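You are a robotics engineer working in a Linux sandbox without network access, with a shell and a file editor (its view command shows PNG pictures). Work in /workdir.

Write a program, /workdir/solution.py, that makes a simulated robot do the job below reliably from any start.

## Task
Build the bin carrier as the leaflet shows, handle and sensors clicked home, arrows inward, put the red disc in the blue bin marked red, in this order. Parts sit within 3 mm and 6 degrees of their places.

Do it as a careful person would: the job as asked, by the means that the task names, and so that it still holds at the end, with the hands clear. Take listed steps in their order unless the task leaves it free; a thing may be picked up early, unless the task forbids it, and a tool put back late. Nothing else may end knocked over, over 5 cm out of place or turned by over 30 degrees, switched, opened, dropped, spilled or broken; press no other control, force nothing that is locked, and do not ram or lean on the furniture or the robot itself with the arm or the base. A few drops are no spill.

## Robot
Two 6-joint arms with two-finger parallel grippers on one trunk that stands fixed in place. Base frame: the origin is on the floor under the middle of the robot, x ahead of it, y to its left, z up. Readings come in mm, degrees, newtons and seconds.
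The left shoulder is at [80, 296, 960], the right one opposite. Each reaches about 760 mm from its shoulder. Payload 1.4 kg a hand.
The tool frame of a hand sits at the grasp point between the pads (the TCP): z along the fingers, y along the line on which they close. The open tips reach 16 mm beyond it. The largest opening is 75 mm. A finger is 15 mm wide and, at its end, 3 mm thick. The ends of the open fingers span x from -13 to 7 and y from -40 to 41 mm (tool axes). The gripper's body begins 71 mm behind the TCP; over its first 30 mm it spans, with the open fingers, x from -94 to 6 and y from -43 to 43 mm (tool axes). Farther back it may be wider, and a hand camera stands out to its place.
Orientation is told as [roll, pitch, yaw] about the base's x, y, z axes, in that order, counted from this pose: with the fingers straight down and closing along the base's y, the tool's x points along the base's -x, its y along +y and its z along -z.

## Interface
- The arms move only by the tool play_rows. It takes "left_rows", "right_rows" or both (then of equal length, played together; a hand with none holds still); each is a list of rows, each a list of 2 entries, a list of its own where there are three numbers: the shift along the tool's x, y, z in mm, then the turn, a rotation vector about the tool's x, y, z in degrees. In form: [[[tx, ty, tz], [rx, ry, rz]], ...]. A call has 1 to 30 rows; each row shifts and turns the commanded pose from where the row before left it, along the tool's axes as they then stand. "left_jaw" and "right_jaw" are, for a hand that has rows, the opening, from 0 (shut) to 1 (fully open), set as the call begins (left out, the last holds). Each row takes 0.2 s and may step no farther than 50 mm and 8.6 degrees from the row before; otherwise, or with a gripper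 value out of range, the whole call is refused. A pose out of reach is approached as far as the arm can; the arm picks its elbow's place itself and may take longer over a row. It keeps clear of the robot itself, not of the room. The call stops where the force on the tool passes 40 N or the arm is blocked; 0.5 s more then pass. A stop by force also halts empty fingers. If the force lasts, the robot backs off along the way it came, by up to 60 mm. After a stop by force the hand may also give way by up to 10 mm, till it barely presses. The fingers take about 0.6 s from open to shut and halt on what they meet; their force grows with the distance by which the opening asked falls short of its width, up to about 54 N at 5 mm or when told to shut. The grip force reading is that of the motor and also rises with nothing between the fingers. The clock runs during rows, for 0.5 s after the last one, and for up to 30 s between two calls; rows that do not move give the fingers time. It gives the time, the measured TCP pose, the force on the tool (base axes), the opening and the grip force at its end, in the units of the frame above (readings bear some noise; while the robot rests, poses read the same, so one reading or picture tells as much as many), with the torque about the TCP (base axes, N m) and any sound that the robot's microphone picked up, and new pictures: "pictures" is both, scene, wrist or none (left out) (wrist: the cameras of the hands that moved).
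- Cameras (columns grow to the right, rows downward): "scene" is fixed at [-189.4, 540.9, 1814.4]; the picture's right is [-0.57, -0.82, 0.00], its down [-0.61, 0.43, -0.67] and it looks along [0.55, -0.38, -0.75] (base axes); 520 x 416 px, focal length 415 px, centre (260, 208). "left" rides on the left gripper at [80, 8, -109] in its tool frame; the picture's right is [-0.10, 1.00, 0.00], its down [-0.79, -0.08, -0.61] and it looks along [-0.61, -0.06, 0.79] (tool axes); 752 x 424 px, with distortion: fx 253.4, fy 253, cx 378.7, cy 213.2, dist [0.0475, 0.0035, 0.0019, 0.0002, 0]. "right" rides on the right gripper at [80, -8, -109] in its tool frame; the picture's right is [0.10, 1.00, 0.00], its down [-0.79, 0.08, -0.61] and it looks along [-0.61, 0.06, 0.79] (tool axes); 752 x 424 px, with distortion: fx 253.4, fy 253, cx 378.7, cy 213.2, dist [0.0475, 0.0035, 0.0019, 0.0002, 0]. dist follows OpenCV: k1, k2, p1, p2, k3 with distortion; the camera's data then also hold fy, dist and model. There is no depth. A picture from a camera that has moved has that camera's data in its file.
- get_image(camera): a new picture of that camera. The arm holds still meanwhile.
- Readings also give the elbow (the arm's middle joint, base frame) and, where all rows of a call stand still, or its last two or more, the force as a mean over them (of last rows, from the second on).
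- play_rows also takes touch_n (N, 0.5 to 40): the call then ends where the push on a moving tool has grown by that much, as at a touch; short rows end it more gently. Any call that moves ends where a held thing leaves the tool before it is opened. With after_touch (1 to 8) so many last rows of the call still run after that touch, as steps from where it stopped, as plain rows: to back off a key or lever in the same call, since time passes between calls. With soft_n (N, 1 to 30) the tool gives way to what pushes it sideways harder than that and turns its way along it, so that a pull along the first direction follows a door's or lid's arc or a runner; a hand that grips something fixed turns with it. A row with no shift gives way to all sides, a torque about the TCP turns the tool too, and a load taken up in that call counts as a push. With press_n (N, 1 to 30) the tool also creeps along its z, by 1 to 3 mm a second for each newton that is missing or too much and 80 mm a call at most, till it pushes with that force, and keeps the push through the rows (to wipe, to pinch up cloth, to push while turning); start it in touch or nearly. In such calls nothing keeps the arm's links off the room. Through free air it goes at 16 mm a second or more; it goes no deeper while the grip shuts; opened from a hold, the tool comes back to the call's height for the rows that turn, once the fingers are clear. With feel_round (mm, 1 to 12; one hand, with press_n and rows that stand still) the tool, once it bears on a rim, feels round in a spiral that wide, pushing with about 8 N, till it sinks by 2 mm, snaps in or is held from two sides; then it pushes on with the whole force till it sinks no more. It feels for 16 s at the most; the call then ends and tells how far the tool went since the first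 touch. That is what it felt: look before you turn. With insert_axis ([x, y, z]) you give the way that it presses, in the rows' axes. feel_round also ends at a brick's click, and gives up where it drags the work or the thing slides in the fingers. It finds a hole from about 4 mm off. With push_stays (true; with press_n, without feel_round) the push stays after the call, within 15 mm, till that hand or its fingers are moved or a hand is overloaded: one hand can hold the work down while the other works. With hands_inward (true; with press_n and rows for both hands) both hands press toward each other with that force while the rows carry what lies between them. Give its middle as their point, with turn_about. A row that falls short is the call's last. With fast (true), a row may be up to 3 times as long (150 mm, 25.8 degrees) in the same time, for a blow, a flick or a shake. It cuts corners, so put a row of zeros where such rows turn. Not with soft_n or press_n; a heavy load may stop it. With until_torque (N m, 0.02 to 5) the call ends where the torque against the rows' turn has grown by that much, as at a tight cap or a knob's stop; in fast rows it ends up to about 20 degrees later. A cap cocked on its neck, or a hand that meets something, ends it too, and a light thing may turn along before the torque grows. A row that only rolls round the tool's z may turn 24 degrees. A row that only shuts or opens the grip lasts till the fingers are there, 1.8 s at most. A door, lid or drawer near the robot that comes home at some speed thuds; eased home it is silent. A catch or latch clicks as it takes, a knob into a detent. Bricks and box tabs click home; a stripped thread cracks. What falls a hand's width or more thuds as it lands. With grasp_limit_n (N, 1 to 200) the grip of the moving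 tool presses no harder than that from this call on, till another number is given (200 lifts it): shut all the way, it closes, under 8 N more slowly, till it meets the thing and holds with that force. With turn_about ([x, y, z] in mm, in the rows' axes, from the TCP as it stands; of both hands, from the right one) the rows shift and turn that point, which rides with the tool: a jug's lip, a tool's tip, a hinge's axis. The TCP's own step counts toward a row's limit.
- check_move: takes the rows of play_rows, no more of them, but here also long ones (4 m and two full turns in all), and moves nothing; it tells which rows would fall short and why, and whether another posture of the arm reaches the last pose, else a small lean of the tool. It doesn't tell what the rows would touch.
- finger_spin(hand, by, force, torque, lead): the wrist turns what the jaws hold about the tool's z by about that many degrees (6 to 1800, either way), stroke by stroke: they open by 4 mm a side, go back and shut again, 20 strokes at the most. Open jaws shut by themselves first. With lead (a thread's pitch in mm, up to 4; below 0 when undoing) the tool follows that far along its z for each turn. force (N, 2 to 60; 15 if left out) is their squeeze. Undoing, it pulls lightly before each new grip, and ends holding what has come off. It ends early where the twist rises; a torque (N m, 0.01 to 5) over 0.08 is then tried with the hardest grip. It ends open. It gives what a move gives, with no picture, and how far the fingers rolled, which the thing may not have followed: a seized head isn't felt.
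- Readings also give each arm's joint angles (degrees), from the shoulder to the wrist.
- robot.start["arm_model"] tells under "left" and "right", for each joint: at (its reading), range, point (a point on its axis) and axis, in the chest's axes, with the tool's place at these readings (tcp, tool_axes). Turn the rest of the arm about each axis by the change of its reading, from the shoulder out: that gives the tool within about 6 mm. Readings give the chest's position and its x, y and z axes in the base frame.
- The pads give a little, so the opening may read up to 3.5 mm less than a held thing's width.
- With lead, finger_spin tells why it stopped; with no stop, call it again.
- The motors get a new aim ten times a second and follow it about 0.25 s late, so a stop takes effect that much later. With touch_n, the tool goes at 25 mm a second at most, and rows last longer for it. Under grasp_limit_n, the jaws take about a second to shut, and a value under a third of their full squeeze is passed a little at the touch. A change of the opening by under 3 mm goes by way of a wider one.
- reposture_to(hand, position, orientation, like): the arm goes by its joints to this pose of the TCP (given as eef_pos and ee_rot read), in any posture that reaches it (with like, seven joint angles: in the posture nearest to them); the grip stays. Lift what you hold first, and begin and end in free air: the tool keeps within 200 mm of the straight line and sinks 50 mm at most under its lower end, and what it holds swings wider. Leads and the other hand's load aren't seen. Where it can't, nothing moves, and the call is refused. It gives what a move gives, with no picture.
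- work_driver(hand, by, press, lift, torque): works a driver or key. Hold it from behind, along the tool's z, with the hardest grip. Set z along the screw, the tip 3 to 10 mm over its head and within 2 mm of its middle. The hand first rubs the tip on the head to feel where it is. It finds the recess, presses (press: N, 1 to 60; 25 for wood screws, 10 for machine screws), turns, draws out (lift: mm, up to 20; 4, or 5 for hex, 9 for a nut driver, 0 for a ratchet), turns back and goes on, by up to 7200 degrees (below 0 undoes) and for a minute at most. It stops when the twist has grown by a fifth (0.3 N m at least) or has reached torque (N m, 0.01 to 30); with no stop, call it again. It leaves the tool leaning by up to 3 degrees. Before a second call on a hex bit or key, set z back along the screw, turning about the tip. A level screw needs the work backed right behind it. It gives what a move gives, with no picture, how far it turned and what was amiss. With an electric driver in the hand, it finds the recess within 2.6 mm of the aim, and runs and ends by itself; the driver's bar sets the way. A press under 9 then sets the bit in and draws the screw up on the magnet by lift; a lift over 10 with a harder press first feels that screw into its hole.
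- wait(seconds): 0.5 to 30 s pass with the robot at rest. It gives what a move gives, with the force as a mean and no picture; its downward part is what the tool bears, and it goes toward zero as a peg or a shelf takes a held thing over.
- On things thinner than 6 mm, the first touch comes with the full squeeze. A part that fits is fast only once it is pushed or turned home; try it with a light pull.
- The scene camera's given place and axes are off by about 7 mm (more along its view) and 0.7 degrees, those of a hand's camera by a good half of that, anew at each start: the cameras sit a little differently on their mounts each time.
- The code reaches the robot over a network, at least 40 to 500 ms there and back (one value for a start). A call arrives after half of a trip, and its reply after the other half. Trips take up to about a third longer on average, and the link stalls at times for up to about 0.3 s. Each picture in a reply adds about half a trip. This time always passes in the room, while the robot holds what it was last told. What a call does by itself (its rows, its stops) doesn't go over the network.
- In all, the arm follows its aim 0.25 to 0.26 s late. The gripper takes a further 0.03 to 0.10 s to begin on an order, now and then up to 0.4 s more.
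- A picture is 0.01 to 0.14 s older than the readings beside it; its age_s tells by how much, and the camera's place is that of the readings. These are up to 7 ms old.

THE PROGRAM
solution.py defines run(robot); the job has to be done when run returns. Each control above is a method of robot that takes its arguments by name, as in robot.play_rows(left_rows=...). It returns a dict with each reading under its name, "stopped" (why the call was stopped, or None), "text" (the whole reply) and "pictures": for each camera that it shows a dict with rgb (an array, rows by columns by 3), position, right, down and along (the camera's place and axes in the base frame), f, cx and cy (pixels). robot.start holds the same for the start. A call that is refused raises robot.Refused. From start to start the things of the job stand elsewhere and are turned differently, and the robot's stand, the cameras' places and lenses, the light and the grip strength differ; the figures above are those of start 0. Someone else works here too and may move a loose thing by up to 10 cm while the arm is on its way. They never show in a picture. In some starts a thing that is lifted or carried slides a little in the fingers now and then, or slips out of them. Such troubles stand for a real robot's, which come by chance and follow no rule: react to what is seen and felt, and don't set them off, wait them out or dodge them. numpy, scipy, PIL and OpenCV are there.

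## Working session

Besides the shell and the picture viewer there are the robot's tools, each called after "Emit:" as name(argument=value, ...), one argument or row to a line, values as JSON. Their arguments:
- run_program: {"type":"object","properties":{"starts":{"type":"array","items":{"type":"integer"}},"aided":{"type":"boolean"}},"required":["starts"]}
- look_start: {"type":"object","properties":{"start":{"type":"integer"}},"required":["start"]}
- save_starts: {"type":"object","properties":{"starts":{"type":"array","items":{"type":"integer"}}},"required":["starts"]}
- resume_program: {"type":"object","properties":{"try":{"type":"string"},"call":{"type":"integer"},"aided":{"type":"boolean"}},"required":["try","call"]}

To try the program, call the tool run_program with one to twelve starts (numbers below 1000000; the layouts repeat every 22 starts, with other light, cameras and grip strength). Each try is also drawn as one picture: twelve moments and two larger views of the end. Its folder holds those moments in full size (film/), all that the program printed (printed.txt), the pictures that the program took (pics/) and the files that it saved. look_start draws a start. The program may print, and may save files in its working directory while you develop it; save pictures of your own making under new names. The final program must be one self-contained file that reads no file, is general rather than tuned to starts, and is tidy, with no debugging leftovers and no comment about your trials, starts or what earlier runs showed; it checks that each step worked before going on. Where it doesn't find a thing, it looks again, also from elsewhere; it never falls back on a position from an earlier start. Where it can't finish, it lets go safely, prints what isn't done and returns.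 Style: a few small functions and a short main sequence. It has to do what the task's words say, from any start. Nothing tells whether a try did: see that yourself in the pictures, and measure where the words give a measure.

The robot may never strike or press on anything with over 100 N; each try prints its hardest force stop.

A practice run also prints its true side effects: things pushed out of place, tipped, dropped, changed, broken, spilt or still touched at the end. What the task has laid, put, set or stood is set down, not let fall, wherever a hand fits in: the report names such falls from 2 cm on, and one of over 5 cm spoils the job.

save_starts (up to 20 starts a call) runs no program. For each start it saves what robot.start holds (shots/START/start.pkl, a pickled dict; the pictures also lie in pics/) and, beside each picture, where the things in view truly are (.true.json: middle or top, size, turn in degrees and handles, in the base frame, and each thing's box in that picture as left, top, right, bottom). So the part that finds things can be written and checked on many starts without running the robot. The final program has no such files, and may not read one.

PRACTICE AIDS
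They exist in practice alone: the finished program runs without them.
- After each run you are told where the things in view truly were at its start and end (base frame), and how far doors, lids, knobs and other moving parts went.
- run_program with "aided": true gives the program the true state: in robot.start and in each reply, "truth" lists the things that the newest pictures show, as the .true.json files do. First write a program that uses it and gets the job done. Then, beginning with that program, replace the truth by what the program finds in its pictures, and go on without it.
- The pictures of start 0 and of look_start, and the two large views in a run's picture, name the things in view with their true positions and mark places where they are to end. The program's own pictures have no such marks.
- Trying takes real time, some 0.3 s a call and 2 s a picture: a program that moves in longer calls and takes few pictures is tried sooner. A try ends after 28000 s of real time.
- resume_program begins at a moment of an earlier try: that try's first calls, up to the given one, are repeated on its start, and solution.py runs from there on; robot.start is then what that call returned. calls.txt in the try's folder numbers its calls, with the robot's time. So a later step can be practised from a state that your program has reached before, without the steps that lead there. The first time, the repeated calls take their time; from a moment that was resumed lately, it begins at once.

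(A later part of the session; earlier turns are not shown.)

```bash
cd /workdir && cat src/10_base.py src/20_shape.py src/30_models.py src/35_parts.py
```

```text
"""Builds the bin carrier of the leaflet and lays the red disc in the red bin.

Every part is found by fitting its edges in the hand cameras' pictures, and is
steered onto its place by comparing it with the plate in the same picture.
Units: mm, degrees, newtons. Poses are 4 x 4 matrices in the base frame.
"""
import collections
import contextlib
import copy
import functools
import itertools

import cv2
import numpy as np
from scipy.optimize import least_squares
from scipy.spatial import ConvexHull
from scipy.spatial.transform import Rotation

inv, norm = np.linalg.inv, np.linalg.norm


class Trouble(Exception):
    """A step did not work."""


# ---------------------------------------------------------------- poses

def frame(x=0, y=0, z=0, roll=0, pitch=0, yaw=0):
    pose = np.eye(4)
    pose[:3, :3] = Rotation.from_euler("xyz", [roll, pitch, yaw], degrees=True).as_matrix()
    pose[:3, 3] = x, y, z
    return pose


def tool(x, y, z, lean=0, yaw=0, roll=0):
    """A hand's pose: fingers down, leaning away from the camera by `lean`."""
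    return frame(x, y, z, roll, -lean, yaw) @ np.diag([-1.0, 1, -1, 1])


def nudged(pose, shift=(0, 0, 0), turn=(0, 0, 0)):
    """The pose shifted, and turned about its own origin, in base axes."""
    out = pose.copy()
    out[:3, :3] = Rotation.from_rotvec(turn, degrees=True).as_matrix() @ pose[:3, :3]
    out[:3, 3] += shift
    return out


def raised(pose, height):
    return nudged(pose, (0, 0, height))


def gap(start, end):
    """The shift and the turn that nudge one pose into another."""
    turn = Rotation.from_matrix(end[:3, :3] @ start[:3, :3].T).as_rotvec(degrees=True)
    return end[:3, 3] - start[:3, 3], turn


def line(start, end, step):
    """Poses along the straight way to `end`, at most `step` mm and a fifth as many degrees apart."""
    shift, turn = gap(start, end)
    count = int(max(norm(shift), 5 * norm(turn)) / step) + 1
    return [nudged(start, shift * k / count, turn * k / count) for k in range(1, count + 1)]


def apply(pose, points):
    return np.asarray(points, float) @ pose[:3, :3].T + pose[:3, 3]


def yaw_of(pose):
    return np.degrees(np.arctan2(pose[1, 0], pose[0, 0]))


def tilt_of(pose):
    return np.degrees(np.arccos(np.clip(pose[2, 2], -1, 1)))


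def unit(vectors):
    return vectors / (norm(vectors, axis=-1, keepdims=True) + 1e-9)


# ---------------------------------------------------------------- shapes

FIXED = (1e-3,) * 6
GREY = np.ones(3) / 3
COLOURS = {"red": (1, -.5, -.5), "green": (-1, 1, 0), "blue": (-.5, -.5, 1), "yellow": (.5, .5, -1),
           "white": GREY, "black": -GREY, "steel": (0, 0, 0)}


class Solid:
    """A convex piece of one colour, with sample points along its edges."""

    def __init__(self, corners, colour, step=3.0, hides=True, creases=False, on="steel"):
        self.corners = corners = np.array(corners, float)
        self.style, hull = (colour, step, hides, creases, on), ConvexHull(corners)
        self.planes = np.unique(hull.equations.round(5), axis=0) if hides else np.zeros((0, 4))
        self.contrast = np.subtract(COLOURS[colour], COLOURS[on])
        rows = []
        for face, neighbours in enumerate(hull.neighbors if step else []):
            for k, other in enumerate(neighbours):
                one, two = hull.equations[[face, other], :3]
                a, b = corners[np.delete(hull.simplices[face], k)]
                if face < other and one @ two < 0.9999 and norm(b - a) > 0.5:
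                    count = int(np.ceil(norm(b - a) / step))
                    rows += [np.r_[a + (b - a) * (i + .5) / count, unit(b - a), one, two, self.contrast,
                                   creases and one @ two < 0.3] for i in range(count)]
        self.samples = np.array(rows).reshape(-1, 16)


class Body:
    """A shape at a pose; `doubt` is how far off the pose may be (x, y, z, and turns about them)."""

    def __init__(self, name, solids):
        self.name, self.pose, self.doubt, self.support, self.seen = name, None, FIXED, 0.0, 0
        self.shape(solids)

    def shape(self, solids):
        self.solids = solids
        self.samples = np.vstack([solid.samples for solid in solids])
        self.corners = np.vstack([solid.corners for solid in solids])
        points = np.vstack([np.r_[solid.corners, solid.samples[:, :3]] for solid in solids
                            if np.ptp(solid.corners[:, 2]) > 0.1])
        self.points = points[np.unique(points // 6, axis=0, return_index=True)[1]]
        self.middle = (self.corners.min(0) + self.corners.max(0)) / 2
        self.radius = norm(self.corners - self.middle, axis=1).max()

    def at(self, pose, doubt=FIXED):
        twin = copy.copy(self)
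        twin.pose, twin.doubt = pose, doubt
        return twin

    def centre(self):
        return apply(self.pose, self.middle)

    def is_sure(self):
        """Whether the last fit found enough of the edges."""
        return self.support > 0.55 and self.seen > 25

    def score(self):
        return self.seen * self.support

    def bottom(self):
        return apply(self.pose, self.corners)[:, 2].min()


def clearance(movers, obstacles):
    """The least distance between two groups of bodies, told up to 30 mm."""
    least = 30.0
    for pair in itertools.product(movers, obstacles):
        if norm(pair[0].centre() - pair[1].centre()) < pair[0].radius + pair[1].radius + least:
            for one, other in (pair, pair[::-1]):
                points = apply(inv(other.pose) @ one.pose, one.points)
                points = points[(np.abs(points - other.middle) < np.ptp(other.corners, axis=0) / 2 + 30).all(1)]
                for planes in (solid.planes for solid in other.solids if len(solid.planes) and len(points)):
                    least = min(least, (points @ planes[:, :3].T + planes[:, 3]).max(1).min())
    return least


def prism(outline, low, high):
    return [(x, y, z) for x, y in outline for z in (low, high)]


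def box(xs, ys, zs):
    return list(itertools.product(xs, ys, zs))


def circle(x, y, radius, count=12):
    angles = np.arange(count) * 2 * np.pi / count
    return np.c_[x + radius * np.cos(angles), y + radius * np.sin(angles)]


def rounded(half_x, half_y, radius, y=0):
    """The outline of a rectangle with round corners."""
    return [(sx * (half_x - radius + radius * np.cos(a)), y + sy * (half_y - radius + radius * np.sin(a)))
            for sx in (-1, 1) for sy in (-1, 1) for a in np.radians([0, 45, 90])]


def mark(outline, z, colour, on="steel", step=2.0):
    """A flat mark on a level face."""
    return Solid(prism(outline, z, z + 0.05), colour, step, hides=False, on=on)


def stripe(x, y, half_x=8, half_y=30):
    return np.array(list(itertools.product((x - half_x, x + half_x), (y - half_y, y + half_y))))


BENCH, TRAY, DECK = 850.0, 856.0, 862.0
BAYS = {"red": 124.0, "white": 0.0, "green": -124.0}
GUIDE_X, GUIDE_YS, SENSOR_X, HANDLE_X, SLOT_X = 10.6, (-186.0, -62.0, 62.0, 186.0), -66.4, -90.4, 88.6


def plate_shape():
    solids = [Solid(box((-101, 101), (-199, 199), (-9, 0)), "steel", 8, hides=False, creases=True)]
    solids += [Solid(box((73.3, 77.5), (-170, 170), (0, 6)), "steel", 0)]
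    solids += [mark(stripe(18.6, y), 0, colour) for colour, y in BAYS.items()]
    solids += [Solid(box((83, 94), (side * 157.3, side * 177.8), (0, 39)), "black") for side in (-1, 1)]
    pins = [(GUIDE_X + dx, y, 3, 10.5) for y in GUIDE_YS for dx in (-35, 35)]
    pins += [(SENSOR_X, y + dy, 2, 5.7) for y in BAYS.values() for dy in (-9, 9)]
    pins += [(HANDLE_X, y, 3, 8) for y in (-45, 45)]
    return solids + [Solid(prism(circle(x, y, r), 0, h), "black", 2, hides=False) for x, y, r, h in pins]


@functools.lru_cache
def hand_body(width):
    sections = [(16, -8, -0.4, -0.2, 2.3), (0, -25, 1, 0.4, 4.5), (-20, -48, 2, 2.2, 10.2),
                (-42, -85, 4, 7.5, 20.1), (-72, -94, 4, 8, 26)]
    rings = [[(6, near, z), (6, back, z), (x, far, z), (x, back, z)] for z, x, near, far, back in sections]
    camera, palm = box((60, 118), (-30, 30), (-150, -95)), box((-94, 7), (-44, 44), (-130, -63))
    solids = [Solid(camera, "black", 0), Solid(palm, "black", 0)]
    for side, k in itertools.product((-1, 1), range(4)):
        corners = [(x, side * (y + 0.512 * width), z) for x, y, z in rings[k] + rings[k + 1]]
        solids.append(Solid(corners, "black", 2 if k < 3 else 0))
    return Body("hand", solids)


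def guide_shape():
    outline = rounded(55, 11, 4.5)
    holes = [mark(circle(x, 0, 3.3), 20, "black", step=1.8) for x in (-35, 35)]
    return [Solid(prism(outline, 0, 20), "steel", 6), mark(outline, 20, "white", step=3)] + holes


def sensor_shape():
    arrow = mark([(6, 0), (-4.8, 5.4), (-4.8, -5.4)], 18, "black", "yellow")
    return [Solid(prism(rounded(7, 15, 2), 0.7, 18), "yellow", 2, creases=True), arrow]


def handle_shape():
    bar = [(x, y, z + 33.7) for x, z in rounded(7.8, 6.3, 2) for y in (-53, 53)]
    return [Solid(bar, "black")] + [Solid(prism(rounded(7.8, 8.8, 2, y), 1, 28), "black") for y in (-45, 45)]


def disc_shape():
    return [Solid(prism(circle(0, 0, 19.6, 32), 0, 5.5), "red")]


def bin_shape(colour):
    profile = [(59, 2), (59, 68), (-50, 68), (-63, 41), (-63, 3)]
    pieces = [box((57, 59), (-45, 45), (2, 78)), box((57, 66.5), (-52.4, 52.4), (72, 78)),
              box((-44, 57.7), (-49.2, 49.2), (0, 1.2)), box((-66.4, -60), (-43.8, 43.8), (3.5, 41)),
              box((-60, -28), (-43, 43), (1, 2.5)) + box([-60], (-43, 43), [20])]
    for side in (-1, 1):
        pieces += [[(x, side * y, z) for x, z in profile for y in (42.5, 44.8)],
                   box((-48.5, 66.5), (side * 44, side * 52.4), (68.5, 77.4)),
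                   box((-49, -46), (side * 44, side * 53), [74]) + box((-66, -63), (side * 43, side * 48), [41])]
    labels = [(prism(stripe(31.8, 0, 6.3), 1.25, 1.3), colour), (box((56.45, 56.5), (-30, 30), (43.3, 58.6)), colour),
              (box((-66.55, -66.5), (-31, 31), (12.6, 28.4)), "white")]
    return [Solid(piece, "blue", 4) for piece in pieces] + [Solid(*label, 3, False, on="blue") for label in labels]


def shield_shape():
    return [Solid([(x, y, z + 50) for y, z in rounded(170, 50, 3) for x in (-1.5, 1.5)], "steel", 4)]




# ---------------------------------------------------------------- the parts and their places

Grip = collections.namedtuple("Grip", "pose width")
Sign = collections.namedtuple("Sign", "colour height patches")


def grips(x, y, z, width, leans, yaws=(0,)):
    return [Grip(frame(yaw=yaw) @ tool(x, y, z, lean), width) for yaw in yaws for lean in leans]


class Part(Body):
    """A thing of the job."""

    sign = None      # the flat patches by which it is spotted from above
    level = TRAY     # the height of what it stands on at first
    twins = (0,)     # the turns about its upright that leave it the same
    grips = ()       # the hand's poses on it, the best first
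    opening = 16     # how much wider than the part the fingers open
    hover = 32       # how far above their grip the fingers are clear of it
    weight = 0
    entry = 0        # how far above its seat it meets its pins, slots or guides
    play = 0.9       # how far off it may land there and still go in
    snaps = False    # whether it has to click home
    slack = 2.2      # how far from its seat it may end
    loose = False    # whether it can still shift on its seat

    def __init__(self, name, solids, **traits):
        super().__init__(name, solids)
        vars(self).update(traits)
        self.base = self.corners[self.corners[:, 2] < 3]

    def offsets(self, pose):
        """How far the corners of the underside are from where they would be at a pose."""
        return apply(self.pose, self.base) - apply(pose, self.base)


PLATE = Part("plate", plate_shape(), level=DECK,
             sign=Sign("green", 0, [(stripe(18.6, BAYS["green"]), 1), (stripe(18.6, BAYS["red"]), -1)]))
GUIDE = Part("guide", guide_shape(), twins=(0, 180), entry=12, grips=grips(-7, 0, 21, 22, (15, 25, 5, 33)),
             sign=Sign("white", 20, [(stripe(0, 0, 55, 11), 1), (circle(35, 0, 3.5), -2), (circle(-35, 0, 3.5), -2)]))
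SHIELD = Part("shield", shield_shape(), twins=(0, 180), opening=30, hover=72, weight=2.7, entry=40, play=1.2, slack=2.8,
              grips=grips(70, 0, 62, 3, [-15], [-90]))
SENSOR = Part("sensor", sensor_shape(), entry=6, play=0.5, snaps=True,
              grips=grips(-5, 0, 21, 30, (10, 20, 28), (0, 180)) + grips(-5, 0, 21, 14, (10, 25), (90, -90)),
              sign=Sign("yellow", 12, [(stripe(0, 0, 10, 16), 1)]))
HANDLE = Part("handle", handle_shape(), twins=(0, 180), entry=9, play=0.6, snaps=True,
              grips=grips(-8, 0, 39, 16, (20, 10, 30), [90]), sign=Sign("black", 34, [(stripe(0, 0, 10, 54), 1)]))
BINS = {colour: Part(colour + " bin", bin_shape(colour), hover=40, weight=1, entry=20, loose=True,
                     grips=grips(-10, 47.5, 70, 10, (20, 30, 10)) + grips(-10, -47.5, 70, 10, (20, 30, 10)),
                     sign=Sign(colour, 51, [(stripe(56, 0), 1)])) for colour in BAYS}
DISC = Part("disc", disc_shape(), level=888, twins=range(0, 360, 45), hover=50, slack=40, loose=True,
            grips=grips(-3.6, 0, 16, 39, [10]), sign=Sign("red", 4, [(circle(0, 0, 20), 1)]))
DISC_POST = Body("post", [Solid(prism(circle(0, 0, 14, 24), -32, 0), "steel")])

BIN_STEPS = [(BINS[colour], frame(GUIDE_X, BAYS[colour])) for colour in ("green", "white", "red")]
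STEPS = [*((GUIDE, frame(GUIDE_X, y)) for y in GUIDE_YS[::-1]),
         (SHIELD, frame(SLOT_X, yaw=180)),
         *((SENSOR, frame(SENSOR_X, y)) for y in BAYS.values()),
         (HANDLE, frame(HANDLE_X)),
         *BIN_STEPS,
         (DISC, frame(GUIDE_X, BAYS["red"] + 4.5, 14, pitch=-17, yaw=90))]
```

```bash
cd /workdir && cat src/40_vision.py src/45_search.py src/50_kin.py src/60_arm.py
```

```text
# ---------------------------------------------------------------- vision

class View:
    """A hand camera's picture without distortion; `pose` is that of the hand which took it."""

    def __init__(self, picture, pose, mount, hand):
        self.pose, self.mount, self.hand, self.doubt = pose, mount, hand, FIXED
        self.lens = np.array([[picture["f"], 0, picture["cx"]], [0, picture["fy"], picture["cy"]], [0, 0, 1]])
        rgb = picture["rgb"].astype(np.float32)
        size = rgb.shape[1::-1]
        u, v = cv2.initUndistortRectifyMap(self.lens, np.array(picture["dist"], float), None, self.lens,
                                           size, cv2.CV_32FC1)
        self.rgb = cv2.remap(rgb, u, v, cv2.INTER_CUBIC, borderMode=cv2.BORDER_REPLICATE)
        self.valid = ((u > 2) & (v > 2) & (u < size[0] - 3) & (v < size[1] - 3)).astype(np.float32)
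        self.smooth = cv2.GaussianBlur(self.rgb, (0, 0), 0.7)

    def eye(self):
        return self.pose @ self.mount

    def project(self, points):
        local = apply(inv(self.eye()), points)
        return (local / np.maximum(local[..., 2:], 1e-2))[..., :2] @ self.lens[:2, :2] + self.lens[:2, 2]

    def hits(self, points, things):
        """For each solid of (pose, solids) things: how far along the sight lines it begins, and its colour."""
        eye, entries, colours = self.eye()[:3, 3], [], []
        for pose, solids in things:
            start, rays = apply(inv(pose), eye), (points - eye) @ pose[:3, :3]
            for solid in (solid for solid in solids if len(solid.planes)):
                slope = solid.planes[:, :3] @ rays.T + 1e-9
                cross = -(solid.planes[:, :3] @ start + solid.planes[:, 3])[:, None] / slope
                enter, leave = np.where(slope < 0, cross, 0).max(0), np.where(slope > 0, cross, np.inf).min(0)
                entries.append(np.where(enter < leave, enter, np.inf))
                colours.append(solid.contrast)
        return np.array(entries), np.array(colours)


def lookup(image, pixels):
    pixels = np.clip(pixels, -9, 9999).astype(np.float32)
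    return cv2.remap(image, pixels[..., 0], pixels[..., 1], cv2.INTER_LINEAR)


def visible_edges(view, body, others):
    """The edge samples that should show: point on the body, outward normal in the picture, contrast."""
    spot, along, one, two, contrast, crease = np.split(body.samples, [3, 6, 9, 12, 15], axis=1)
    eye = apply(inv(body.pose), view.eye()[:3, 3])
    sight = spot - eye
    front_one, front_two = (sight * one).sum(1) < 0, (sight * two).sum(1) < 0
    rim = front_one != front_two
    outward = unit(np.cross(sight, along))
    outward *= np.sign((outward * (one + two)).sum(1, keepdims=True) + 1e-9)
    beside = spot + outward * norm(sight, axis=1, keepdims=True) * 0.01
    points = apply(body.pose, spot)
    keep = rim | (front_one & front_two & (crease[:, 0] > 0))
    keep &= lookup(view.valid, view.project(points)[None])[0] > 0.99
    keep = np.flatnonzero(keep)
    things = [(other.pose, other.solids) for other in others] + [(view.pose, view.hand)]
    entries, colours = view.hits(apply(body.pose, np.r_[spot[keep], beside[keep]]), things)
    direct, past = np.split(entries, 2, axis=1)
    alike = unit(colours) @ unit(contrast[keep]).T > 0.99
    hidden = (direct < 0.998) | (rim[keep] & ((past < 0.93) | (alike & (past < np.inf))))
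    keep = keep[~hidden.any(0)]
    pixels = view.project(points[keep])
    normal = unit(view.project(apply(body.pose, spot[keep] + along[keep] * 0.1)) - pixels)[:, ::-1] * (1, -1)
    normal *= np.sign((normal * (view.project(apply(body.pose, beside[keep])) - pixels)).sum(1, keepdims=True))
    return spot[keep], normal, contrast[keep] * rim[keep, None]


def seek_edges(view, pixels, normal, contrast, reach):
    """For each sample: the offset along its normal of the likeliest edge, and how clear that is (0 to 1)."""
    steps = np.arange(-reach - 2, reach + 3)
    track = pixels[:, None] + normal[:, None] * steps[:, None]
    side = normal[:, None, ::-1] * (1, -1)
    strip = sum(lookup(view.smooth, track + side * k) for k in (-1, 0, 1)) / 3
    fall = strip[:, :-2] - strip[:, 2:]
    signed = np.einsum("nsc,nc->ns", fall, contrast)
    strength = np.where(contrast.any(1)[:, None], signed, np.abs(fall).mean(2))
    before, here, after = strength[:, :-2], strength[:, 1:-1], strength[:, 2:]
    clear = np.where((here >= before) & (here > after), np.maximum(here - 2, 0), 0)
    clear /= 8 + 0.08 * strip[:, 2:-2].mean(2)
    best = (np.sqrt(clear) * np.exp(-(steps[2:-2] / (reach + 1)) ** 2)).argmax(1)
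    at = np.arange(len(best)), best
    bend = np.minimum(before[at] - 2 * here[at] + after[at], -1e-6)
    return steps[2:-2][best] + np.clip((before[at] - after[at]) / (2 * bend), -.5, .5), np.tanh(clear[at])


def edge_equations(view, body, edges, reach):
    """Weighted linear equations that pull the body's edges onto those of the picture."""
    spot, normal, contrast = edges
    points = apply(body.pose, spot)
    pixels = view.project(points)
    offset, clear = seek_edges(view, pixels, normal, contrast, reach)
    slope = np.stack([((view.project(points + 0.01 * axis) - pixels) * normal).sum(1) * 100
                      for axis in np.eye(3)], axis=1)
    by_body, by_view = (np.c_[slope, np.radians(np.cross(points - thing.pose[:3, 3], slope))]
                        for thing in (body, view))
    return by_body, -by_view, offset, clear


def weakest_share(directions, found):
    """The share of the edges that were found, taken in the direction in which it is least."""
    directions = unit(directions)
    share = inv(directions.T @ directions + 0.5 * np.eye(2)) @ (directions.T * found) @ directions
    return np.linalg.eigvals(share).real.min()


def fit(views, bodies, others=(), reach=12):
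    """Moves views and bodies, within their doubts, till the edges agree; notes each body's support."""
    things = list(views) + list(bodies)
    first = [thing.pose for thing in things]
    stiffness = np.concatenate([thing.doubt for thing in things]) ** -2.0
    pairs = list(itertools.product(range(len(views)), range(len(views), len(things))))
    for count, reach in enumerate([r for r in (24, 24, 18, 12, 12, 8, 6, 4, 3, 2, 2) if r <= reach]):
        if count % 2 == 0:
            edges = [visible_edges(things[i], things[j], list(bodies) + list(others)) for i, j in pairs]
        rows = [np.zeros((0, len(stiffness) + 3))]
        for (i, j), found in zip(pairs, edges):
            if len(found[0]):
                block = np.zeros((len(found[0]), len(stiffness) + 3))
                block[:, 6 * j:6 * j + 6], block[:, 6 * i:6 * i + 6], block[:, -3], block[:, -2] = \
                    edge_equations(things[i], things[j], found, reach)
                block[:, -1] = j
                rows.append(block)
        rows = np.vstack(rows)
        slopes, offset, clear, owner = rows[:, :-3], rows[:, -3], rows[:, -2], rows[:, -1]
        back = np.concatenate([np.concatenate(gap(thing.pose, pose)) for thing, pose in zip(things, first)])
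        left = offset
        for spread in (0.7 * reach, 0.35 * reach, 0.25 * reach):
            weighted = slopes.T * clear / (1 + (left / spread) ** 2) / (0.5 * reach) ** 2
            step = np.linalg.solve(weighted @ slopes + np.diag(stiffness), weighted @ offset + stiffness * back)
            left = offset - slopes @ step
        for thing, change in zip(things, step.reshape(-1, 2, 3)):
            thing.pose = nudged(thing.pose, *change)
    for j, body in enumerate(bodies, len(views)):
        found = ((np.abs(left) < 1.2) & (clear > 0.25))[owner == j]
        body.seen, body.support = found.sum(), weakest_share(slopes[owner == j, 6 * j:6 * j + 2], found)


def colour_map(view, colour):
    """How much each pixel has of a colour; the hand and the picture's rim count as plain."""
    light = view.smooth.mean(2) + 20
    amount = np.maximum(view.smooth @ np.float32(COLOURS[colour]) / light - 0.25, 0)
    if colour in ("white", "black"):
        amount = np.log(light) * sum(COLOURS[colour])
    free = view.valid.copy()
    for solid in view.hand:
        outline = cv2.convexHull(view.project(apply(view.pose, solid.corners)).astype(np.int32))
        cv2.fillConvexPoly(free, outline, 0)
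    free = cv2.erode(free, np.ones((7, 7)))
    return ((amount - np.median(amount[free > 0])) * free).astype(np.float32)


def candidates(view, sign, around, span, turns, count):
    """The poses near `around` at which the picture, seen from above, best shows a part's flat sign."""
    colour, height, patches = sign
    amount, cell = colour_map(view, colour), 1.5
    corners = np.vstack([outline for outline, _ in patches])
    low = corners.min(0) - 8
    template = np.zeros(((corners.max(0) + 8 - low) / cell).astype(int)[::-1] + 1, np.float32)
    for outline, value in patches:
        cv2.fillConvexPoly(template, cv2.convexHull(np.int32(np.round((outline - low) / cell))), value)
    template = cv2.GaussianBlur(template - template.mean(), (0, 0), 1)
    size = np.array(template.shape[::-1]) + int(2 * span / cell)
    peaks = []
    for turn in turns:
        pose = around @ frame(yaw=turn)
        plane = inv(view.eye()) @ pose @ frame(*(low - span), height)
        above = cv2.warpPerspective(amount, view.lens @ (plane[:3, [0, 1, 3]] * (cell, cell, 1)), size,
                                    flags=cv2.WARP_INVERSE_MAP | cv2.INTER_LINEAR)
        match = np.maximum(cv2.matchTemplate(above, template, cv2.TM_CCORR), 0)
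        match = np.sqrt(match) * np.maximum(cv2.matchTemplate(above, template, cv2.TM_CCOEFF_NORMED), 0)
        for row, column in np.argwhere((match == cv2.dilate(match, np.ones((9, 9)))) & (match > 0.3 * match.max())):
            peaks.append((match[row, column], pose, column * cell - span, row * cell - span))
    poses = []
    for _, pose, x, y in sorted(peaks, key=lambda peak: -peak[0])[:40 * count]:
        pose = pose @ frame(x, y)
        if all(norm(pose[:3, 3] - other[:3, 3]) > 12 for other in poses):
            poses.append(pose)
    return poses[:count]


# ---------------------------------------------------------------- kinematics

UPPER, FORE, BEND, WRIST, PALM, CRANK = 264.0, 252.2, 13.76, 74.0, 166.0, 44.3
LIMITS = np.array([[-147, 172], [-87, 117], [BEND + 8, 174], [-87.5, 87.5], [3, 177], [-117, 117]])
SPRINGS = np.radians([80, 80, 80, 10, 10, 10]) * 1000


def forward(sign, joints):
    """The tool's pose for six joint angles; sign is 1 for the right arm and -1 for the left."""
    swing, shoulder, elbow, wrist, wave, roll = joints
    return (frame(60, -300 * sign, 960, yaw=sign * swing) @ frame(20, pitch=shoulder)
            @ frame(z=UPPER, pitch=elbow - BEND) @ frame(z=FORE, pitch=wrist + BEND)
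            @ frame(z=WRIST, roll=sign * (wave - 90)) @ frame(z=PALM, yaw=sign * roll) @ frame(CRANK))


def joints_for(sign, pose):
    """The joint angles of a pose; out of reach, the elbow's angle falls below its limit."""
    across, fingers = pose[:3, 0], pose[:3, 2]
    x, y, z = pose[:3, 3] - PALM * fingers - CRANK * across - (60, -300 * sign, 960)
    swing = np.arctan2(y, x)
    out, aside = np.array([np.cos(swing), np.sin(swing), 0]), np.array([-np.sin(swing), np.cos(swing), 0])
    pitch = np.arctan2(fingers @ out, fingers[2]) % (2 * np.pi)
    far, high = np.hypot(x, y) - 20 - WRIST * np.sin(pitch), z - WRIST * np.cos(pitch)
    cosine = (far ** 2 + high ** 2 - UPPER ** 2 - FORE ** 2) / (2 * UPPER * FORE)
    elbow = np.arccos(np.clip(cosine, -1, 1))
    shoulder = np.arctan2(far, high) - np.arctan2(FORE * np.sin(elbow), UPPER + FORE * np.cos(elbow))
    elbow += np.radians(BEND) - max(cosine - 1, 0)
    level = out * np.cos(pitch) - (0, 0, np.sin(pitch))
    roll = np.arctan2(np.cross(level, across) @ fingers, level @ across)
    wave = np.pi / 2 - sign * np.arcsin(np.clip(fingers @ aside, -1, 1))
    return np.degrees([sign * swing, shoulder, elbow, pitch - shoulder - elbow, wave, sign * roll])


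def joint_effects(sign, joints):
    """How the tool shifts and turns for one degree of each joint (a 6 x 6 matrix)."""
    here = forward(sign, joints)
    return np.array([np.concatenate(gap(here, forward(sign, joints + step))) for step in 0.01 * np.eye(6)]).T * 100


# ---------------------------------------------------------------- arms

STILL = [[0, 0, 0], [0, 0, 0]]


class Arm:
    """One arm. `read` and `aim` are poses as the motors know them; `pose` is where the hand truly is."""

    def __init__(self, robot, side):
        self.robot, self.side, self.sign = robot, side, 1 if side == "right" else -1
        self.errors, self.local = np.zeros(9), np.zeros((2, 3))
        self.held, self.grip, self.taken, self.heard = None, None, None, ""
        self.note(robot.start)
        self.aim = self.read
        self.mount = self.find_mount(robot.start["pictures"][side])

    def note(self, reply):
        self.read = frame(*reply[self.side + "_eef_pos"], *reply[self.side + "_ee_rot"]) @ tool(0, 0, 0)
        self.width = reply[self.side + "_gripper_width"]
        self.heard += "".join(text for text in reply["text"].splitlines() if text.startswith("heard"))
        if reply.get("stopped"):
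            self.aim = self.read
        if self.held:
            self.held.pose = self.pose @ inv(self.grip)

    def hold(self, part, grip):
        self.held, self.grip, part.pose = part, grip, self.pose @ inv(grip)

    def is_empty(self):
        return self.width < 1.5

    def find_mount(self, picture):
        """Where the camera truly sits on the hand, from how it sees the fingers."""
        told = np.eye(4)
        told[:3] = np.transpose([picture[key] for key in ("right", "down", "along", "position")])
        told[:3, :3] = Rotation.from_matrix(told[:3, :3]).as_matrix()
        view = View(picture, np.eye(4), inv(self.read) @ told, [])
        hand = hand_body(self.width).at(np.eye(4), (6, 6, 6, .3, .3, .3))
        hand.solids = hand.solids[1:]
        fit([view], [hand], reach=24)
        return inv(hand.pose) @ view.mount

    def corrected(self, read, errors):
        """The true pose for a reading, given six offsets of the joints and a shift."""
        return nudged(forward(self.sign, joints_for(self.sign, read) + errors[:6]), errors[6:])

    @property
    def pose(self):
        return nudged(self.corrected(self.read, self.errors), *self.local)

    def joints(self, pose):
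        """The motors' angles that truly bring the hand to a pose."""
        return joints_for(self.sign, nudged(pose, -self.errors[6:] - self.local[0], -self.local[1])) - self.errors[:6]

    def margin(self, pose):
        """By how many degrees the joints stay within their limits at a pose."""
        return ((self.joints(pose)[:, None] - LIMITS) * (1, -1)).min()

    def reaching(self, pose, grip=np.eye(4)):
        """The hand's pose for a grip on a thing, with the thing tipped toward the shoulder as far as the reach needs."""
        axis = unit(np.cross(pose[:3, 3] - (60, -300 * self.sign, 0), (0, 0, 1)))
        hands = (nudged(pose, turn=axis * tilt) @ grip for tilt in range(50))
        return next((hand for hand in hands if self.margin(hand) > 0), pose @ grip)

    def bodies(self, pose):
        """The hand, and what it holds, at a pose."""
        return [hand_body(round(self.width)).at(pose)] + ([self.held.at(pose @ inv(self.grip))] if self.held else [])

    def aim_for(self, pose, push=(0, 0, 0)):
        """The aim that keeps the springy arm at a pose while it bears its load and pushes with a force."""
        joints, wrench = np.clip(self.joints(pose), *LIMITS.T), np.r_[push, 0.0, 0, 0]
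        if self.held:
            lever = apply(pose @ inv(self.grip), self.held.middle) - pose[:3, 3]
            wrench += self.held.weight * np.r_[0, 0, 1, np.radians(np.cross(lever, (0, 0, 1)))]
        joints += np.degrees(wrench @ joint_effects(self.sign, joints)) / SPRINGS
        return forward(self.sign, np.clip(joints, *LIMITS.T))

    def rows_through(self, aims, step):
        rows = []
        for aim in aims:
            for pose in line(self.aim, aim, step):
                rows.append([(self.aim[:3, :3].T @ change).tolist() for change in gap(self.aim, pose)])
                self.aim = pose
        return rows

    def play(self, aims, step=30, **options):
        rows = self.rows_through(aims, step)
        for first in range(0, len(rows), 30):
            reply = self.robot.play_rows(**{self.side + "_rows": rows[first:first + 30]}, **options)
            self.note(reply)
            if reply["stopped"]:
                raise Trouble(reply["stopped"])

    def move(self, pose, step=30, push=(0, 0, 0)):
        self.play([self.aim_for(pose, push)], step)

    def settle(self, pose, within=1.3, tries=5):
        """Moves to a pose, and makes up for the joints' friction."""
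        aim, points = pose, apply(inv(self.grip), self.held.base) if self.held else [(0, 0, 10)]
        for count in range(tries):
            aim = nudged(aim, *np.multiply(gap(self.pose, pose), 0.7 if count else 0))
            self.move(aim, 15)
            misses = (apply(self.pose, points) - apply(pose, points)) * (1, 1, 0.5)
            if norm(misses, axis=1).max() < within * (1 + count / 6):
                break
        return aim

    def jaw(self, width, **options):
        self.play([self.aim] * 2, **{self.side + "_jaw": width / 75}, **options)

    def view(self):
        picture = self.robot.get_image(camera=self.side)["pictures"][self.side]
        return View(picture, self.corrected(self.read, self.errors), self.mount, hand_body(self.width).solids[1:])


def play_together(aims):
    """Moves both arms to their aims at the same time."""
    rows = {arm.side + "_rows": arm.rows_through([aim], 12) for arm, aim in aims.items()}
    count = max(map(len, rows.values()))
    reply = next(iter(aims)).robot.play_rows(**{key: some + [STILL] * (count - len(some)) for key, some in rows.items()})
    for arm in aims:
        arm.note(reply)
    if reply["stopped"]:
        raise Trouble(reply["stopped"])
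```

```bash
cd /workdir && cat src/70_bench.py src/72_find.py; cat dev/log.py dev/tools.py dev/L.sh dev/tr.py
```

```text
# ---------------------------------------------------------------- keeping track of the bench

RESTING, LEVEL = (2, 2, .3, .05, .05, 1.5), (8, 8, 2, .5, .5, 6)
HELD, ASKEW = (1.5, 1.5, 1.5, 3, 3, 3), (4, 4, 4, 5, 5, 5)
SLIDES = list(itertools.product((0, 12, -12, 24, -24, 36, -36), (0, 8, 16)))


class Bench:
    """The two arms, and all things found so far."""

    def __init__(self, robot):
        self.robot, self.parts, self.plate = robot, [], None
        self.arms = self.right, self.left = Arm(robot, "right"), Arm(robot, "left")

    def other(self, arm):
        return self.left if arm is self.right else self.right

    def all(self, kind):
        """The parts of a kind that aren't mounted yet, the nearest to the plate first."""
        parts = [part for part in self.parts if part.name == kind.name]
        return sorted(parts, key=lambda part: norm(part.centre() - self.plate.centre()))

    def resting(self, but=None):
        return [part for part in self.parts if part not in (but, self.right.held, self.left.held)]

    def obstacles(self, arm):
        return self.resting() + self.other(arm).bodies(self.other(arm).pose)

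    def mount(self, part):
        """From now on the part counts as a piece of the plate."""
        place = inv(self.plate.pose) @ part.pose
        self.plate.shape(self.plate.solids + [Solid(apply(place, one.corners), *one.style) for one in part.solids])
        self.parts.remove(part)

    def look(self, arm):
        """Takes a picture, and brings the hand's pose, the things in view and the grip up to date."""
        view, parts = arm.view(), self.resting()
        told, view.doubt = view.pose, (3, 3, 3, 1, 1, 1)
        bodies = self.obstacles(arm) + arm.bodies(view.pose)[1:]
        for reach in (18, 6):
            trials = [copy.copy(part) for part in parts]
            fit([view], trials, [body for body in bodies if body not in parts], reach)
            for part, trial in zip(parts, trials):
                part.seen, part.support = trial.seen, trial.support
                if part.is_sure() and reach == 6:
                    part.pose = trial.pose
            parts = [part for part in parts if part.is_sure()]
        if parts:
            arm.local = np.array(gap(told, view.pose))
        view.pose, view.doubt = arm.pose, FIXED
        if arm.held:
            arm.hold(arm.held, self.seen_grip(arm, view) if arm.held.sign else arm.grip)
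        return view

    def seen_grip(self, arm, view):
        """How the held part sits in the fingers; it may have slid down and turned between the pads."""
        trials = []
        for turn, drop in SLIDES:
            trials.append(arm.held.at(raised(view.pose @ frame(pitch=turn) @ inv(arm.grip), -drop), HELD))
            fit([view], trials[-1:], self.obstacles(arm))
            if trials[0].support > 0.7:
                break
        best = max(trials, key=Body.score)
        arm.held.seen, arm.held.support = best.seen, best.support
        return inv(best.pose) @ view.pose if best.is_sure() else arm.grip

    def room(self, arm, poses):
        """The least distance that the hand and its load keep from everything else along some poses."""
        return min((min(clearance(bodies, self.obstacles(arm)), *(body.bottom() - DECK for body in bodies))
                    for bodies in map(arm.bodies, poses)), default=30)

    def route(self, arm, goal, height, slant):
        """Poses up to a height, across, and down to a goal, and how much room they lack."""
        legs = []
        for pose in (arm.pose, goal):
            top = nudged(pose, np.multiply((-slant, 0, 1), max(height - pose[2, 3], 0)))
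            legs.append([arm.reaching(pose) for pose in line(pose, top, 25)])
        start, end = (np.clip(arm.joints(leg[-1]), *LIMITS.T) for leg in legs)
        across = [nudged(arm.corrected(forward(arm.sign, joints), arm.errors), *arm.local)
                  for joints in np.linspace(start, end, int(np.abs(end - start).max() / 4) + 2)[1:-1]]
        needed = 24 if arm.held and arm.held.weight else 14
        lack = max(needed - self.room(arm, across), 0) + max(7 - self.room(arm, legs[0] + legs[1]), 0)
        return legs[0] + across + legs[1][::-1] + [goal], lack

    def travel(self, arm, goal):
        """Takes the hand to a pose by the lowest way that is clear."""
        best, least = None, np.inf
        for height, slant in itertools.product(np.arange(min(arm.pose[2, 3], goal[2, 3]), 1130, 15), (0, 0.6)):
            way, lack = self.route(arm, goal, height, slant)
            if lack < least - 1:
                best, least = way, lack
            if least <= 1:
                break
        arm.play([arm.aim_for(pose) for pose in best], 40)

    def park(self, arm):
        goal = tool(270, -330 * arm.sign, 1000, 10)
        if norm(gap(arm.pose, goal)[0]) > 30:
            self.travel(arm, goal)


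# ---------------------------------------------------------------- finding things

VIEWPOINTS = [(0, 0, 0), (10, -80, 0), (10, 80, 0), (-50, 0, 0), (-20, -130, 25), (-20, 130, -25), (60, 0, 0),
              (-100, 0, 0)]


def sight_plate(arm):
    """Looks at the plate from several poses; yields each reading, and the true pose over the plate."""
    for x, y, z, lean, yaw in [(420, 150, 975, 10, 0), (400, 40, 960, 12, 0), (400, 110, 950, 8, -35)]:
        arm.move(tool(x, -arm.sign * y, z, lean, -arm.sign * yaw))
        view = arm.view()
        trials = [PLATE.at(pose, (10, 10, 10, 4, 4, 4))
                  for pose in candidates(view, PLATE.sign, frame(495, -10, DECK), 140, range(-20, 21, 2), 4)]
        for trial, reach in itertools.product(trials, (24, 12)):
            fit([view], [trial], reach=reach)
        plate = max(trials, key=Body.score, default=PLATE)
        if plate.is_sure():
            yield arm, arm.read, inv(plate.pose) @ view.pose
    arm.move(tool(270, -200 * arm.sign, 1000, 10))


def calibrate(bench):
    """Finds the plate, and from it how far each arm truly is from its readings."""
    def misfit(values):
        plate, errors = frame(*values[:2], DECK, yaw=values[2]), dict(zip(bench.arms, values[3:].reshape(2, 9)))
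        gaps = [np.concatenate(gap(arm.corrected(read, errors[arm]), plate @ hand)) / (1, 1, 1, .2, .2, .2)
                for arm, read, hand in sights]
        return np.concatenate(gaps + [error / (.5, .5, .5, 3, 3, 3, 8, 8, 8) for error in errors.values()])

    for needed in (5, 4, 2):
        sights = []
        for arm in bench.arms:
            bench.park(bench.other(arm))
            sights += sight_plate(arm)
        result = least_squares(misfit, np.r_[500, np.zeros(20)])
        if len(sights) >= needed and len({sight[0] for sight in sights}) == 2 and result.cost < 600 / needed:
            bench.right.errors, bench.left.errors = result.x[3:].reshape(2, 9)
            bench.plate = PLATE.at(frame(*result.x[:2], DECK, yaw=result.x[2]), RESTING)
            bench.parts.append(bench.plate)
            return
    raise Trouble("the plate was not found")


def dropped(view, body, level):
    """The body moved along the line of sight till it rests on a level."""
    ray = body.centre() - view.eye()[:3, 3]
    return body.at(nudged(body.pose, ray * (level - body.bottom()) / ray[2]), body.doubt)


def spot(bench, view, kind, around, doubt):
    """The things of a kind that a picture shows near a point and that aren't known yet, the clearest first."""
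    trials, known = [], list(bench.parts)
    turns = range(-90, 90, 6) if kind.radius < 70 else range(-42, 43, 3)
    for pose in candidates(view, kind.sign, frame(*around, kind.level), 240, turns, 8):
        for turn, level in itertools.product({0, 180} - {*kind.twins[1:]}, {kind.level, TRAY}):
            trials.append(dropped(view, kind.at(pose @ frame(yaw=turn), doubt), level))
    for trial, reach in itertools.product(trials, (18, 8)):
        fit([view], [trial], bench.parts, reach)
    for trial in sorted(filter(Body.is_sure, trials), key=Body.score, reverse=True):
        apart = min(norm(trial.centre() - other.centre()) for other in known)
        if trial.centre()[0] < 620 and apart > 10 and clearance([trial], known) > -4:
            known.append(trial)
    return known[len(bench.parts):]


def survey(bench, kinds, around, doubt=LEVEL, first=0):
    """Finds a thing for each of the listed kinds, looking at a place from several sides if need be."""
    (x, y), missing = around, list(kinds)
    arm = bench.right if y < 0 else bench.left
    bench.park(bench.other(arm))
    for dx, dy, yaw in np.roll(VIEWPOINTS, -first, axis=0):
        bench.travel(arm, arm.reaching(tool(x + dx, y + dy, 985 + kinds[0].middle[2], 12, yaw)))
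        view = bench.look(arm)
        for kind in dict.fromkeys(missing):
            for part in spot(bench, view, kind, around, doubt)[:missing.count(kind)]:
                if doubt is LEVEL:
                    part = kind.at(frame(*part.pose[:2, 3], kind.level, yaw=yaw_of(part.pose)), RESTING)
                bench.parts.append(part)
                missing.remove(kind)
        if not missing:
            return
    raise Trouble("not found: " + ", ".join(kind.name for kind in missing))


def find_shield(bench):
    """The shield stands in its holders behind the bins, or else in the plate's slots."""
    bins = [part for kind in BINS.values() for part in bench.all(kind)]
    x, y, _ = np.median([part.centre() for part in bins], axis=0)
    for dx, dy, yaw in VIEWPOINTS[:4]:
        bench.travel(bench.left, tool(x + dx, y + dy, 1030, 20, yaw))
        view = bench.look(bench.left)
        poses = [part.pose @ frame(117, aside) for part in bins for aside in (-137, 0, 137)]
        trials = [SHIELD.at(pose, (4, 6, .3, .1, .1, 1)) for pose in poses + [bench.plate.pose @ dict(STEPS)[SHIELD]]]
        for trial, reach in itertools.product(trials, (8, 4)):
            fit([view], [trial], bench.parts, reach)
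        shield = max(trials, key=Body.score)
        if shield.support > 0.4:
            bench.parts.append(shield.at(shield.pose, RESTING))
            return
    raise Trouble("not found: shield")


def find_again(bench, part, attempt=0):
    """Looks for a part that has been moved, or has fallen, near where it last was."""
    bench.parts = [other for other in bench.parts if other is not part]
    around = np.clip(part.centre()[:2], (330, -600), (480, 600))
    if part is bench.plate:
        survey(bench, [part], around, LEVEL, attempt)
        bench.plate = bench.parts[-1]
    elif part.sign:
        survey(bench, [part], around, ASKEW, attempt)
    else:
        find_shield(bench)


def take_stock(bench):
    """Raises the hands, and finds the plate and all parts."""
    for arm in bench.arms:
        arm.move(tool(arm.pose[0, 3] - 25, arm.pose[1, 3], 1000, 8))
        arm.jaw(0)
    calibrate(bench)
    survey(bench, [GUIDE] * 4 + [SENSOR] * 3 + [DISC, HANDLE], (410, -470))
    bench.parts.append(DISC_POST.at(bench.all(DISC)[0].pose, RESTING))
    survey(bench, [BINS[colour] for colour in ("red", "green", "white")], (420, 430))
    find_shield(bench)

import pickle, time, sys, traceback
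np.set_printoptions(precision=1, suppress=True, linewidth=250)
_LOG=open('log.txt','w'); _N=[0]; _B=[None]; _GOAL=[None]
def _f(a):
    if isinstance(a,np.ndarray) and a.shape==(4,4):
        R=a[:3,:3] if a[2,2]>-.2 else a[:3,:3]@np.diag([-1,1,-1])
        return '<'+' '.join('%.1f'%v for v in np.r_[a[:3,3],Rotation.from_matrix(R).as_euler('xyz',degrees=True)])+'>'
    if isinstance(a,np.ndarray) and a.ndim==0: return _f(float(a))
    if isinstance(a,(list,tuple,np.ndarray)): return '['+' '.join(map(_f,a))+']'
    if isinstance(a,(float,np.floating)): return '%.1f'%a
    if isinstance(a,Body): return a.name
    if isinstance(a,Arm): return a.side
    return str(a)
def log(*a): print(_N[0],*map(_f,a),file=_LOG,flush=True)
def _draw(view,bodies):
    im=(255*(np.clip(view.rgb,0,255)/255)**0.75).astype(np.uint8)
    for b in bodies:
        spot,n,c=visible_edges(view,b,list(bodies))
        if not len(spot): continue
        px=view.project(apply(b.pose,spot)); off,cl=seek_edges(view,px,n,c,2)
        for p,o,k in zip(px,off,cl):
            cv2.circle(im,tuple(np.round(p*16).astype(int)),4,(0,255,0) if abs(o)<1.2 and k>.25 else (255,0,255),-1,cv2.LINE_AA,4)
    return im[::-1,::-1,::-1]
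def _stack():
    f=sys._getframe(2); n=[]
    while f and f.f_code.co_name!='run':
        if f.f_code.co_name[0] not in '_<' and f.f_code.co_name not in ('play',): n.append(f.f_code.co_name)
        f=f.f_back
    return '.'.join(n[2::-1])
def _off(arm):
    if arm.held and _GOAL[0] is not None: return ['off',np.concatenate(gap(_B[0].plate.pose@_GOAL[0],arm.held.pose))]
    return []
class Spy:
    def __init__(s,robot): s.r=robot; s.start=robot.start; s.Refused=robot.Refused; s.truth=None; s.last=robot.start
    def __getattr__(s,name):
        def call(**k):
            _N[0]+=1
            r=getattr(s.r,name)(**k)
            if name=='get_image': s.pic=r['pictures'][k['camera']]; s.truth=r.get('truth')
            odd=[t for t in r['text'].split('\n') if not t.startswith(('time_s','left','right','chest','stops so')) and t.strip()] if name!='get_image' else []
            if odd or r.get('stopped'): log('!!',r.get('stopped'),str(odd)[:400])
            if 'time_s' in r: s.last=r
            return r
        return call
_note=Arm.note
def _spynote(self,reply):
    _note(self,reply)
    if _B[0]: log('   ',_stack(),self.side[0],self.pose,'w',self.width,'F',reply[self.side+'_ft_force'],*_off(self))
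Arm.note=_spynote
_init=Bench.__init__
def _spyinit(self,robot): _init(self,Spy(robot)); _B[0]=self
Bench.__init__=_spyinit
def _pack(p): return dict(name=p.name,pose=p.pose,own={k:v for k,v in vars(p).items() if k in ('doubt','level','free','home')},extra=[(s.corners,s.style) for s in p.solids[len(PLATE.solids):]] if p.name=='plate' else [])
def _unpack(d):
    K={k.name:k for k in [PLATE,GUIDE,SENSOR,HANDLE,DISC,DISC_POST,SHIELD,*BINS.values()]}
    p=K[d['name']].at(d['pose']); vars(p).update(d['own']); p.doubt=RESTING if p.doubt==RESTING else p.doubt
    if d['extra']: p.shape(p.solids+[Solid(c,*s) for c,s in d['extra']])
    return p
def state_of(b): return dict(arms=[{k:v for k,v in vars(a).items() if k!='robot'}|dict(held=b.parts.index(a.held) if a.held else None) for a in b.arms],parts=[_pack(p) for p in b.parts],n=_N[0],goal=_GOAL[0],own={k:v for k,v in vars(b).items() if k not in ('robot','parts','plate','arms','left','right')})
def bench_of(st,robot):
    b=Bench.__new__(Bench); b.robot=robot; b.parts=[_unpack(d) for d in st['parts']]; vars(b).update(st['own'])
    b.plate=next((p for p in b.parts if p.name=='plate'),None); arms=[]
    for d in st['arms']:
        a=Arm.__new__(Arm); a.__dict__.update(d); a.robot=robot
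        a.held=None if d['held'] is None else b.parts[d['held']]; arms.append(a)
    b.arms=b.right,b.left=tuple(arms)
    return b
_look=Bench.look
def _spylook(self,arm,*a,**k):
    before=state_of(self)
    try: v=_look(self,arm,*a,**k)
    finally: pickle.dump(dict(pic=self.robot.pic,before=before,after=state_of(self),truth=self.robot.truth,side=arm.side),open('v%03d.pkl'%_N[0],'wb'))
    log('  look',arm.side[0],'local',arm.local.ravel(),' '.join('%s:%.2f/%d'%(p.name[:2] if 'bin' not in p.name else p.name[0].upper(),p.support,p.seen) for p in self.parts if p.seen>8),*_off(arm),*(['grip',arm.grip] if arm.held else []))
    cv2.imwrite('v%03d.jpg'%_N[0],_draw(v,self.parts),[1,88])
    return v
Bench.look=_spylook
def _wrap(name,after):
    f=globals()[name]
    def _w(*a,**k):
        r=f(*a,**k); after(r,*a); return r
    globals()[name]=_w
def _planned(r,*a): _GOAL[0]=r.place; log('## PLAN t=%.0f cpu=%.0f'%(_B[0].robot.last.get('time_s',0),time.process_time()),*r)
_wrap('plan',_planned)
_wrap('watch_shield',lambda r,b,arm:log('## WATCH',arm.grip,*_off(arm)))
_wrap('find_shield',lambda r,b,*a:[log('## FOUND',p.name,p.pose,'%.2f'%p.support) for p in b.parts])
def _homed(r,b,k,s):
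    p=b.all(k)[0]; d=inv(b.plate.pose)@p.pose
    if norm(d[:3,3]-s[:3,3])<50: log('## HOME',r,p.name,d[:3,3]-s[:3,3],d,'%.2f/%d'%(p.support,p.seen))
_wrap('is_home',_homed)
_wrap('find_again',lambda r,b,*a:log('## REFOUND',b.parts[-1],b.parts[-1].pose,'%.2f/%d'%(b.parts[-1].support,b.parts[-1].seen)))
_wrap('least_squares',lambda r,*a:log('## CAL',r.cost,len(r.fun),r.x))
_print=print
def print(*a,**k):
    _print(*a,**k)
    if 'file' not in k: log('## PRINT',*a)
def resumed(robot):
    import base64
    st=pickle.loads(base64.b64decode(STATE)); _N[0]=st['n']; _GOAL[0]=st['goal']; _B[0]=bench_of(st,Spy(robot)); return _B[0]
import glob,pickle,os,sys,json
for _f in sorted(glob.glob('/workdir/src/*.py')): exec(compile(open(_f).read(),_f,'exec'))
np.set_printoptions(precision=1, suppress=True, linewidth=250)
_s=open('/workdir/dev/log.py').read()
exec(_s[_s.index('def _f('):_s.index('def log(')]); exec(_s[_s.index('def _draw('):_s.index('def _stack(')]); exec(_s[_s.index('def _pack('):_s.index('_look=Bench.look')])
def P(*a): print(*map(_f,a))
class Replay:
    def __init__(s,d): s.d=d
    def get_image(s,camera): return {'pictures':{camera:s.d['pic']}}
def vload(run,n,when='before'):
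    r,s=str(run).split('.'); d=pickle.load(open(f'/workdir/runs/{int(r):03d}_start{s}/v{n:03d}.pkl','rb'))
    b=bench_of(d[when],Replay(d)); return b,getattr(b,d['side']),d
def show(*ims,cols=2):
    ims=list(ims)
    while len(ims)%cols and len(ims)>1: ims.append(ims[0]*0)
    cv2.imwrite('/workdir/pics/a.png',np.vstack([np.hstack(ims[i:i+cols]) for i in range(0,len(ims),cols)]))
#!/bin/bash
# L.sh run.start from to
r=${1%.*}; s=${1#*.}
awk -v a=$2 -v b=$3 '$1>=a && $1<=b' /workdir/runs/$(printf %03d $r)_start$s/log.txt | sed 's/  */ /g; s/install_shield\.//; s/install\.//; s/-0\.0/0/g; s/\.0 / /g' | cut -c1-${4:-190}
# truth of parts in the plate frame over a run: tr.py 13.1 name [from]
exec(open('/workdir/dev/tools.py').read())
r,s=sys.argv[1].split('.')
for f in sorted(glob.glob(f'/workdir/runs/{int(r):03d}_start{s}/v*.pkl')):
    if int(f[-7:-4])<int(sys.argv[3]): continue
    d=pickle.load(open(f,'rb')); T=d['truth']
    if not T: continue
    T=T['things'] if isinstance(T,dict) else T
    pl=[t for t in T if t['name']=='carrier plate']
    if not pl: continue
    A=inv(frame(*pl[0]['centre'][:2],DECK,yaw=pl[0]['yaw']+90))
    P(f[-7:-4],pl[0]['centre'][:2],pl[0]['yaw'],[apply(A,t['centre']) for t in T if sys.argv[2] in t['name'] and 'centre' in t])
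```

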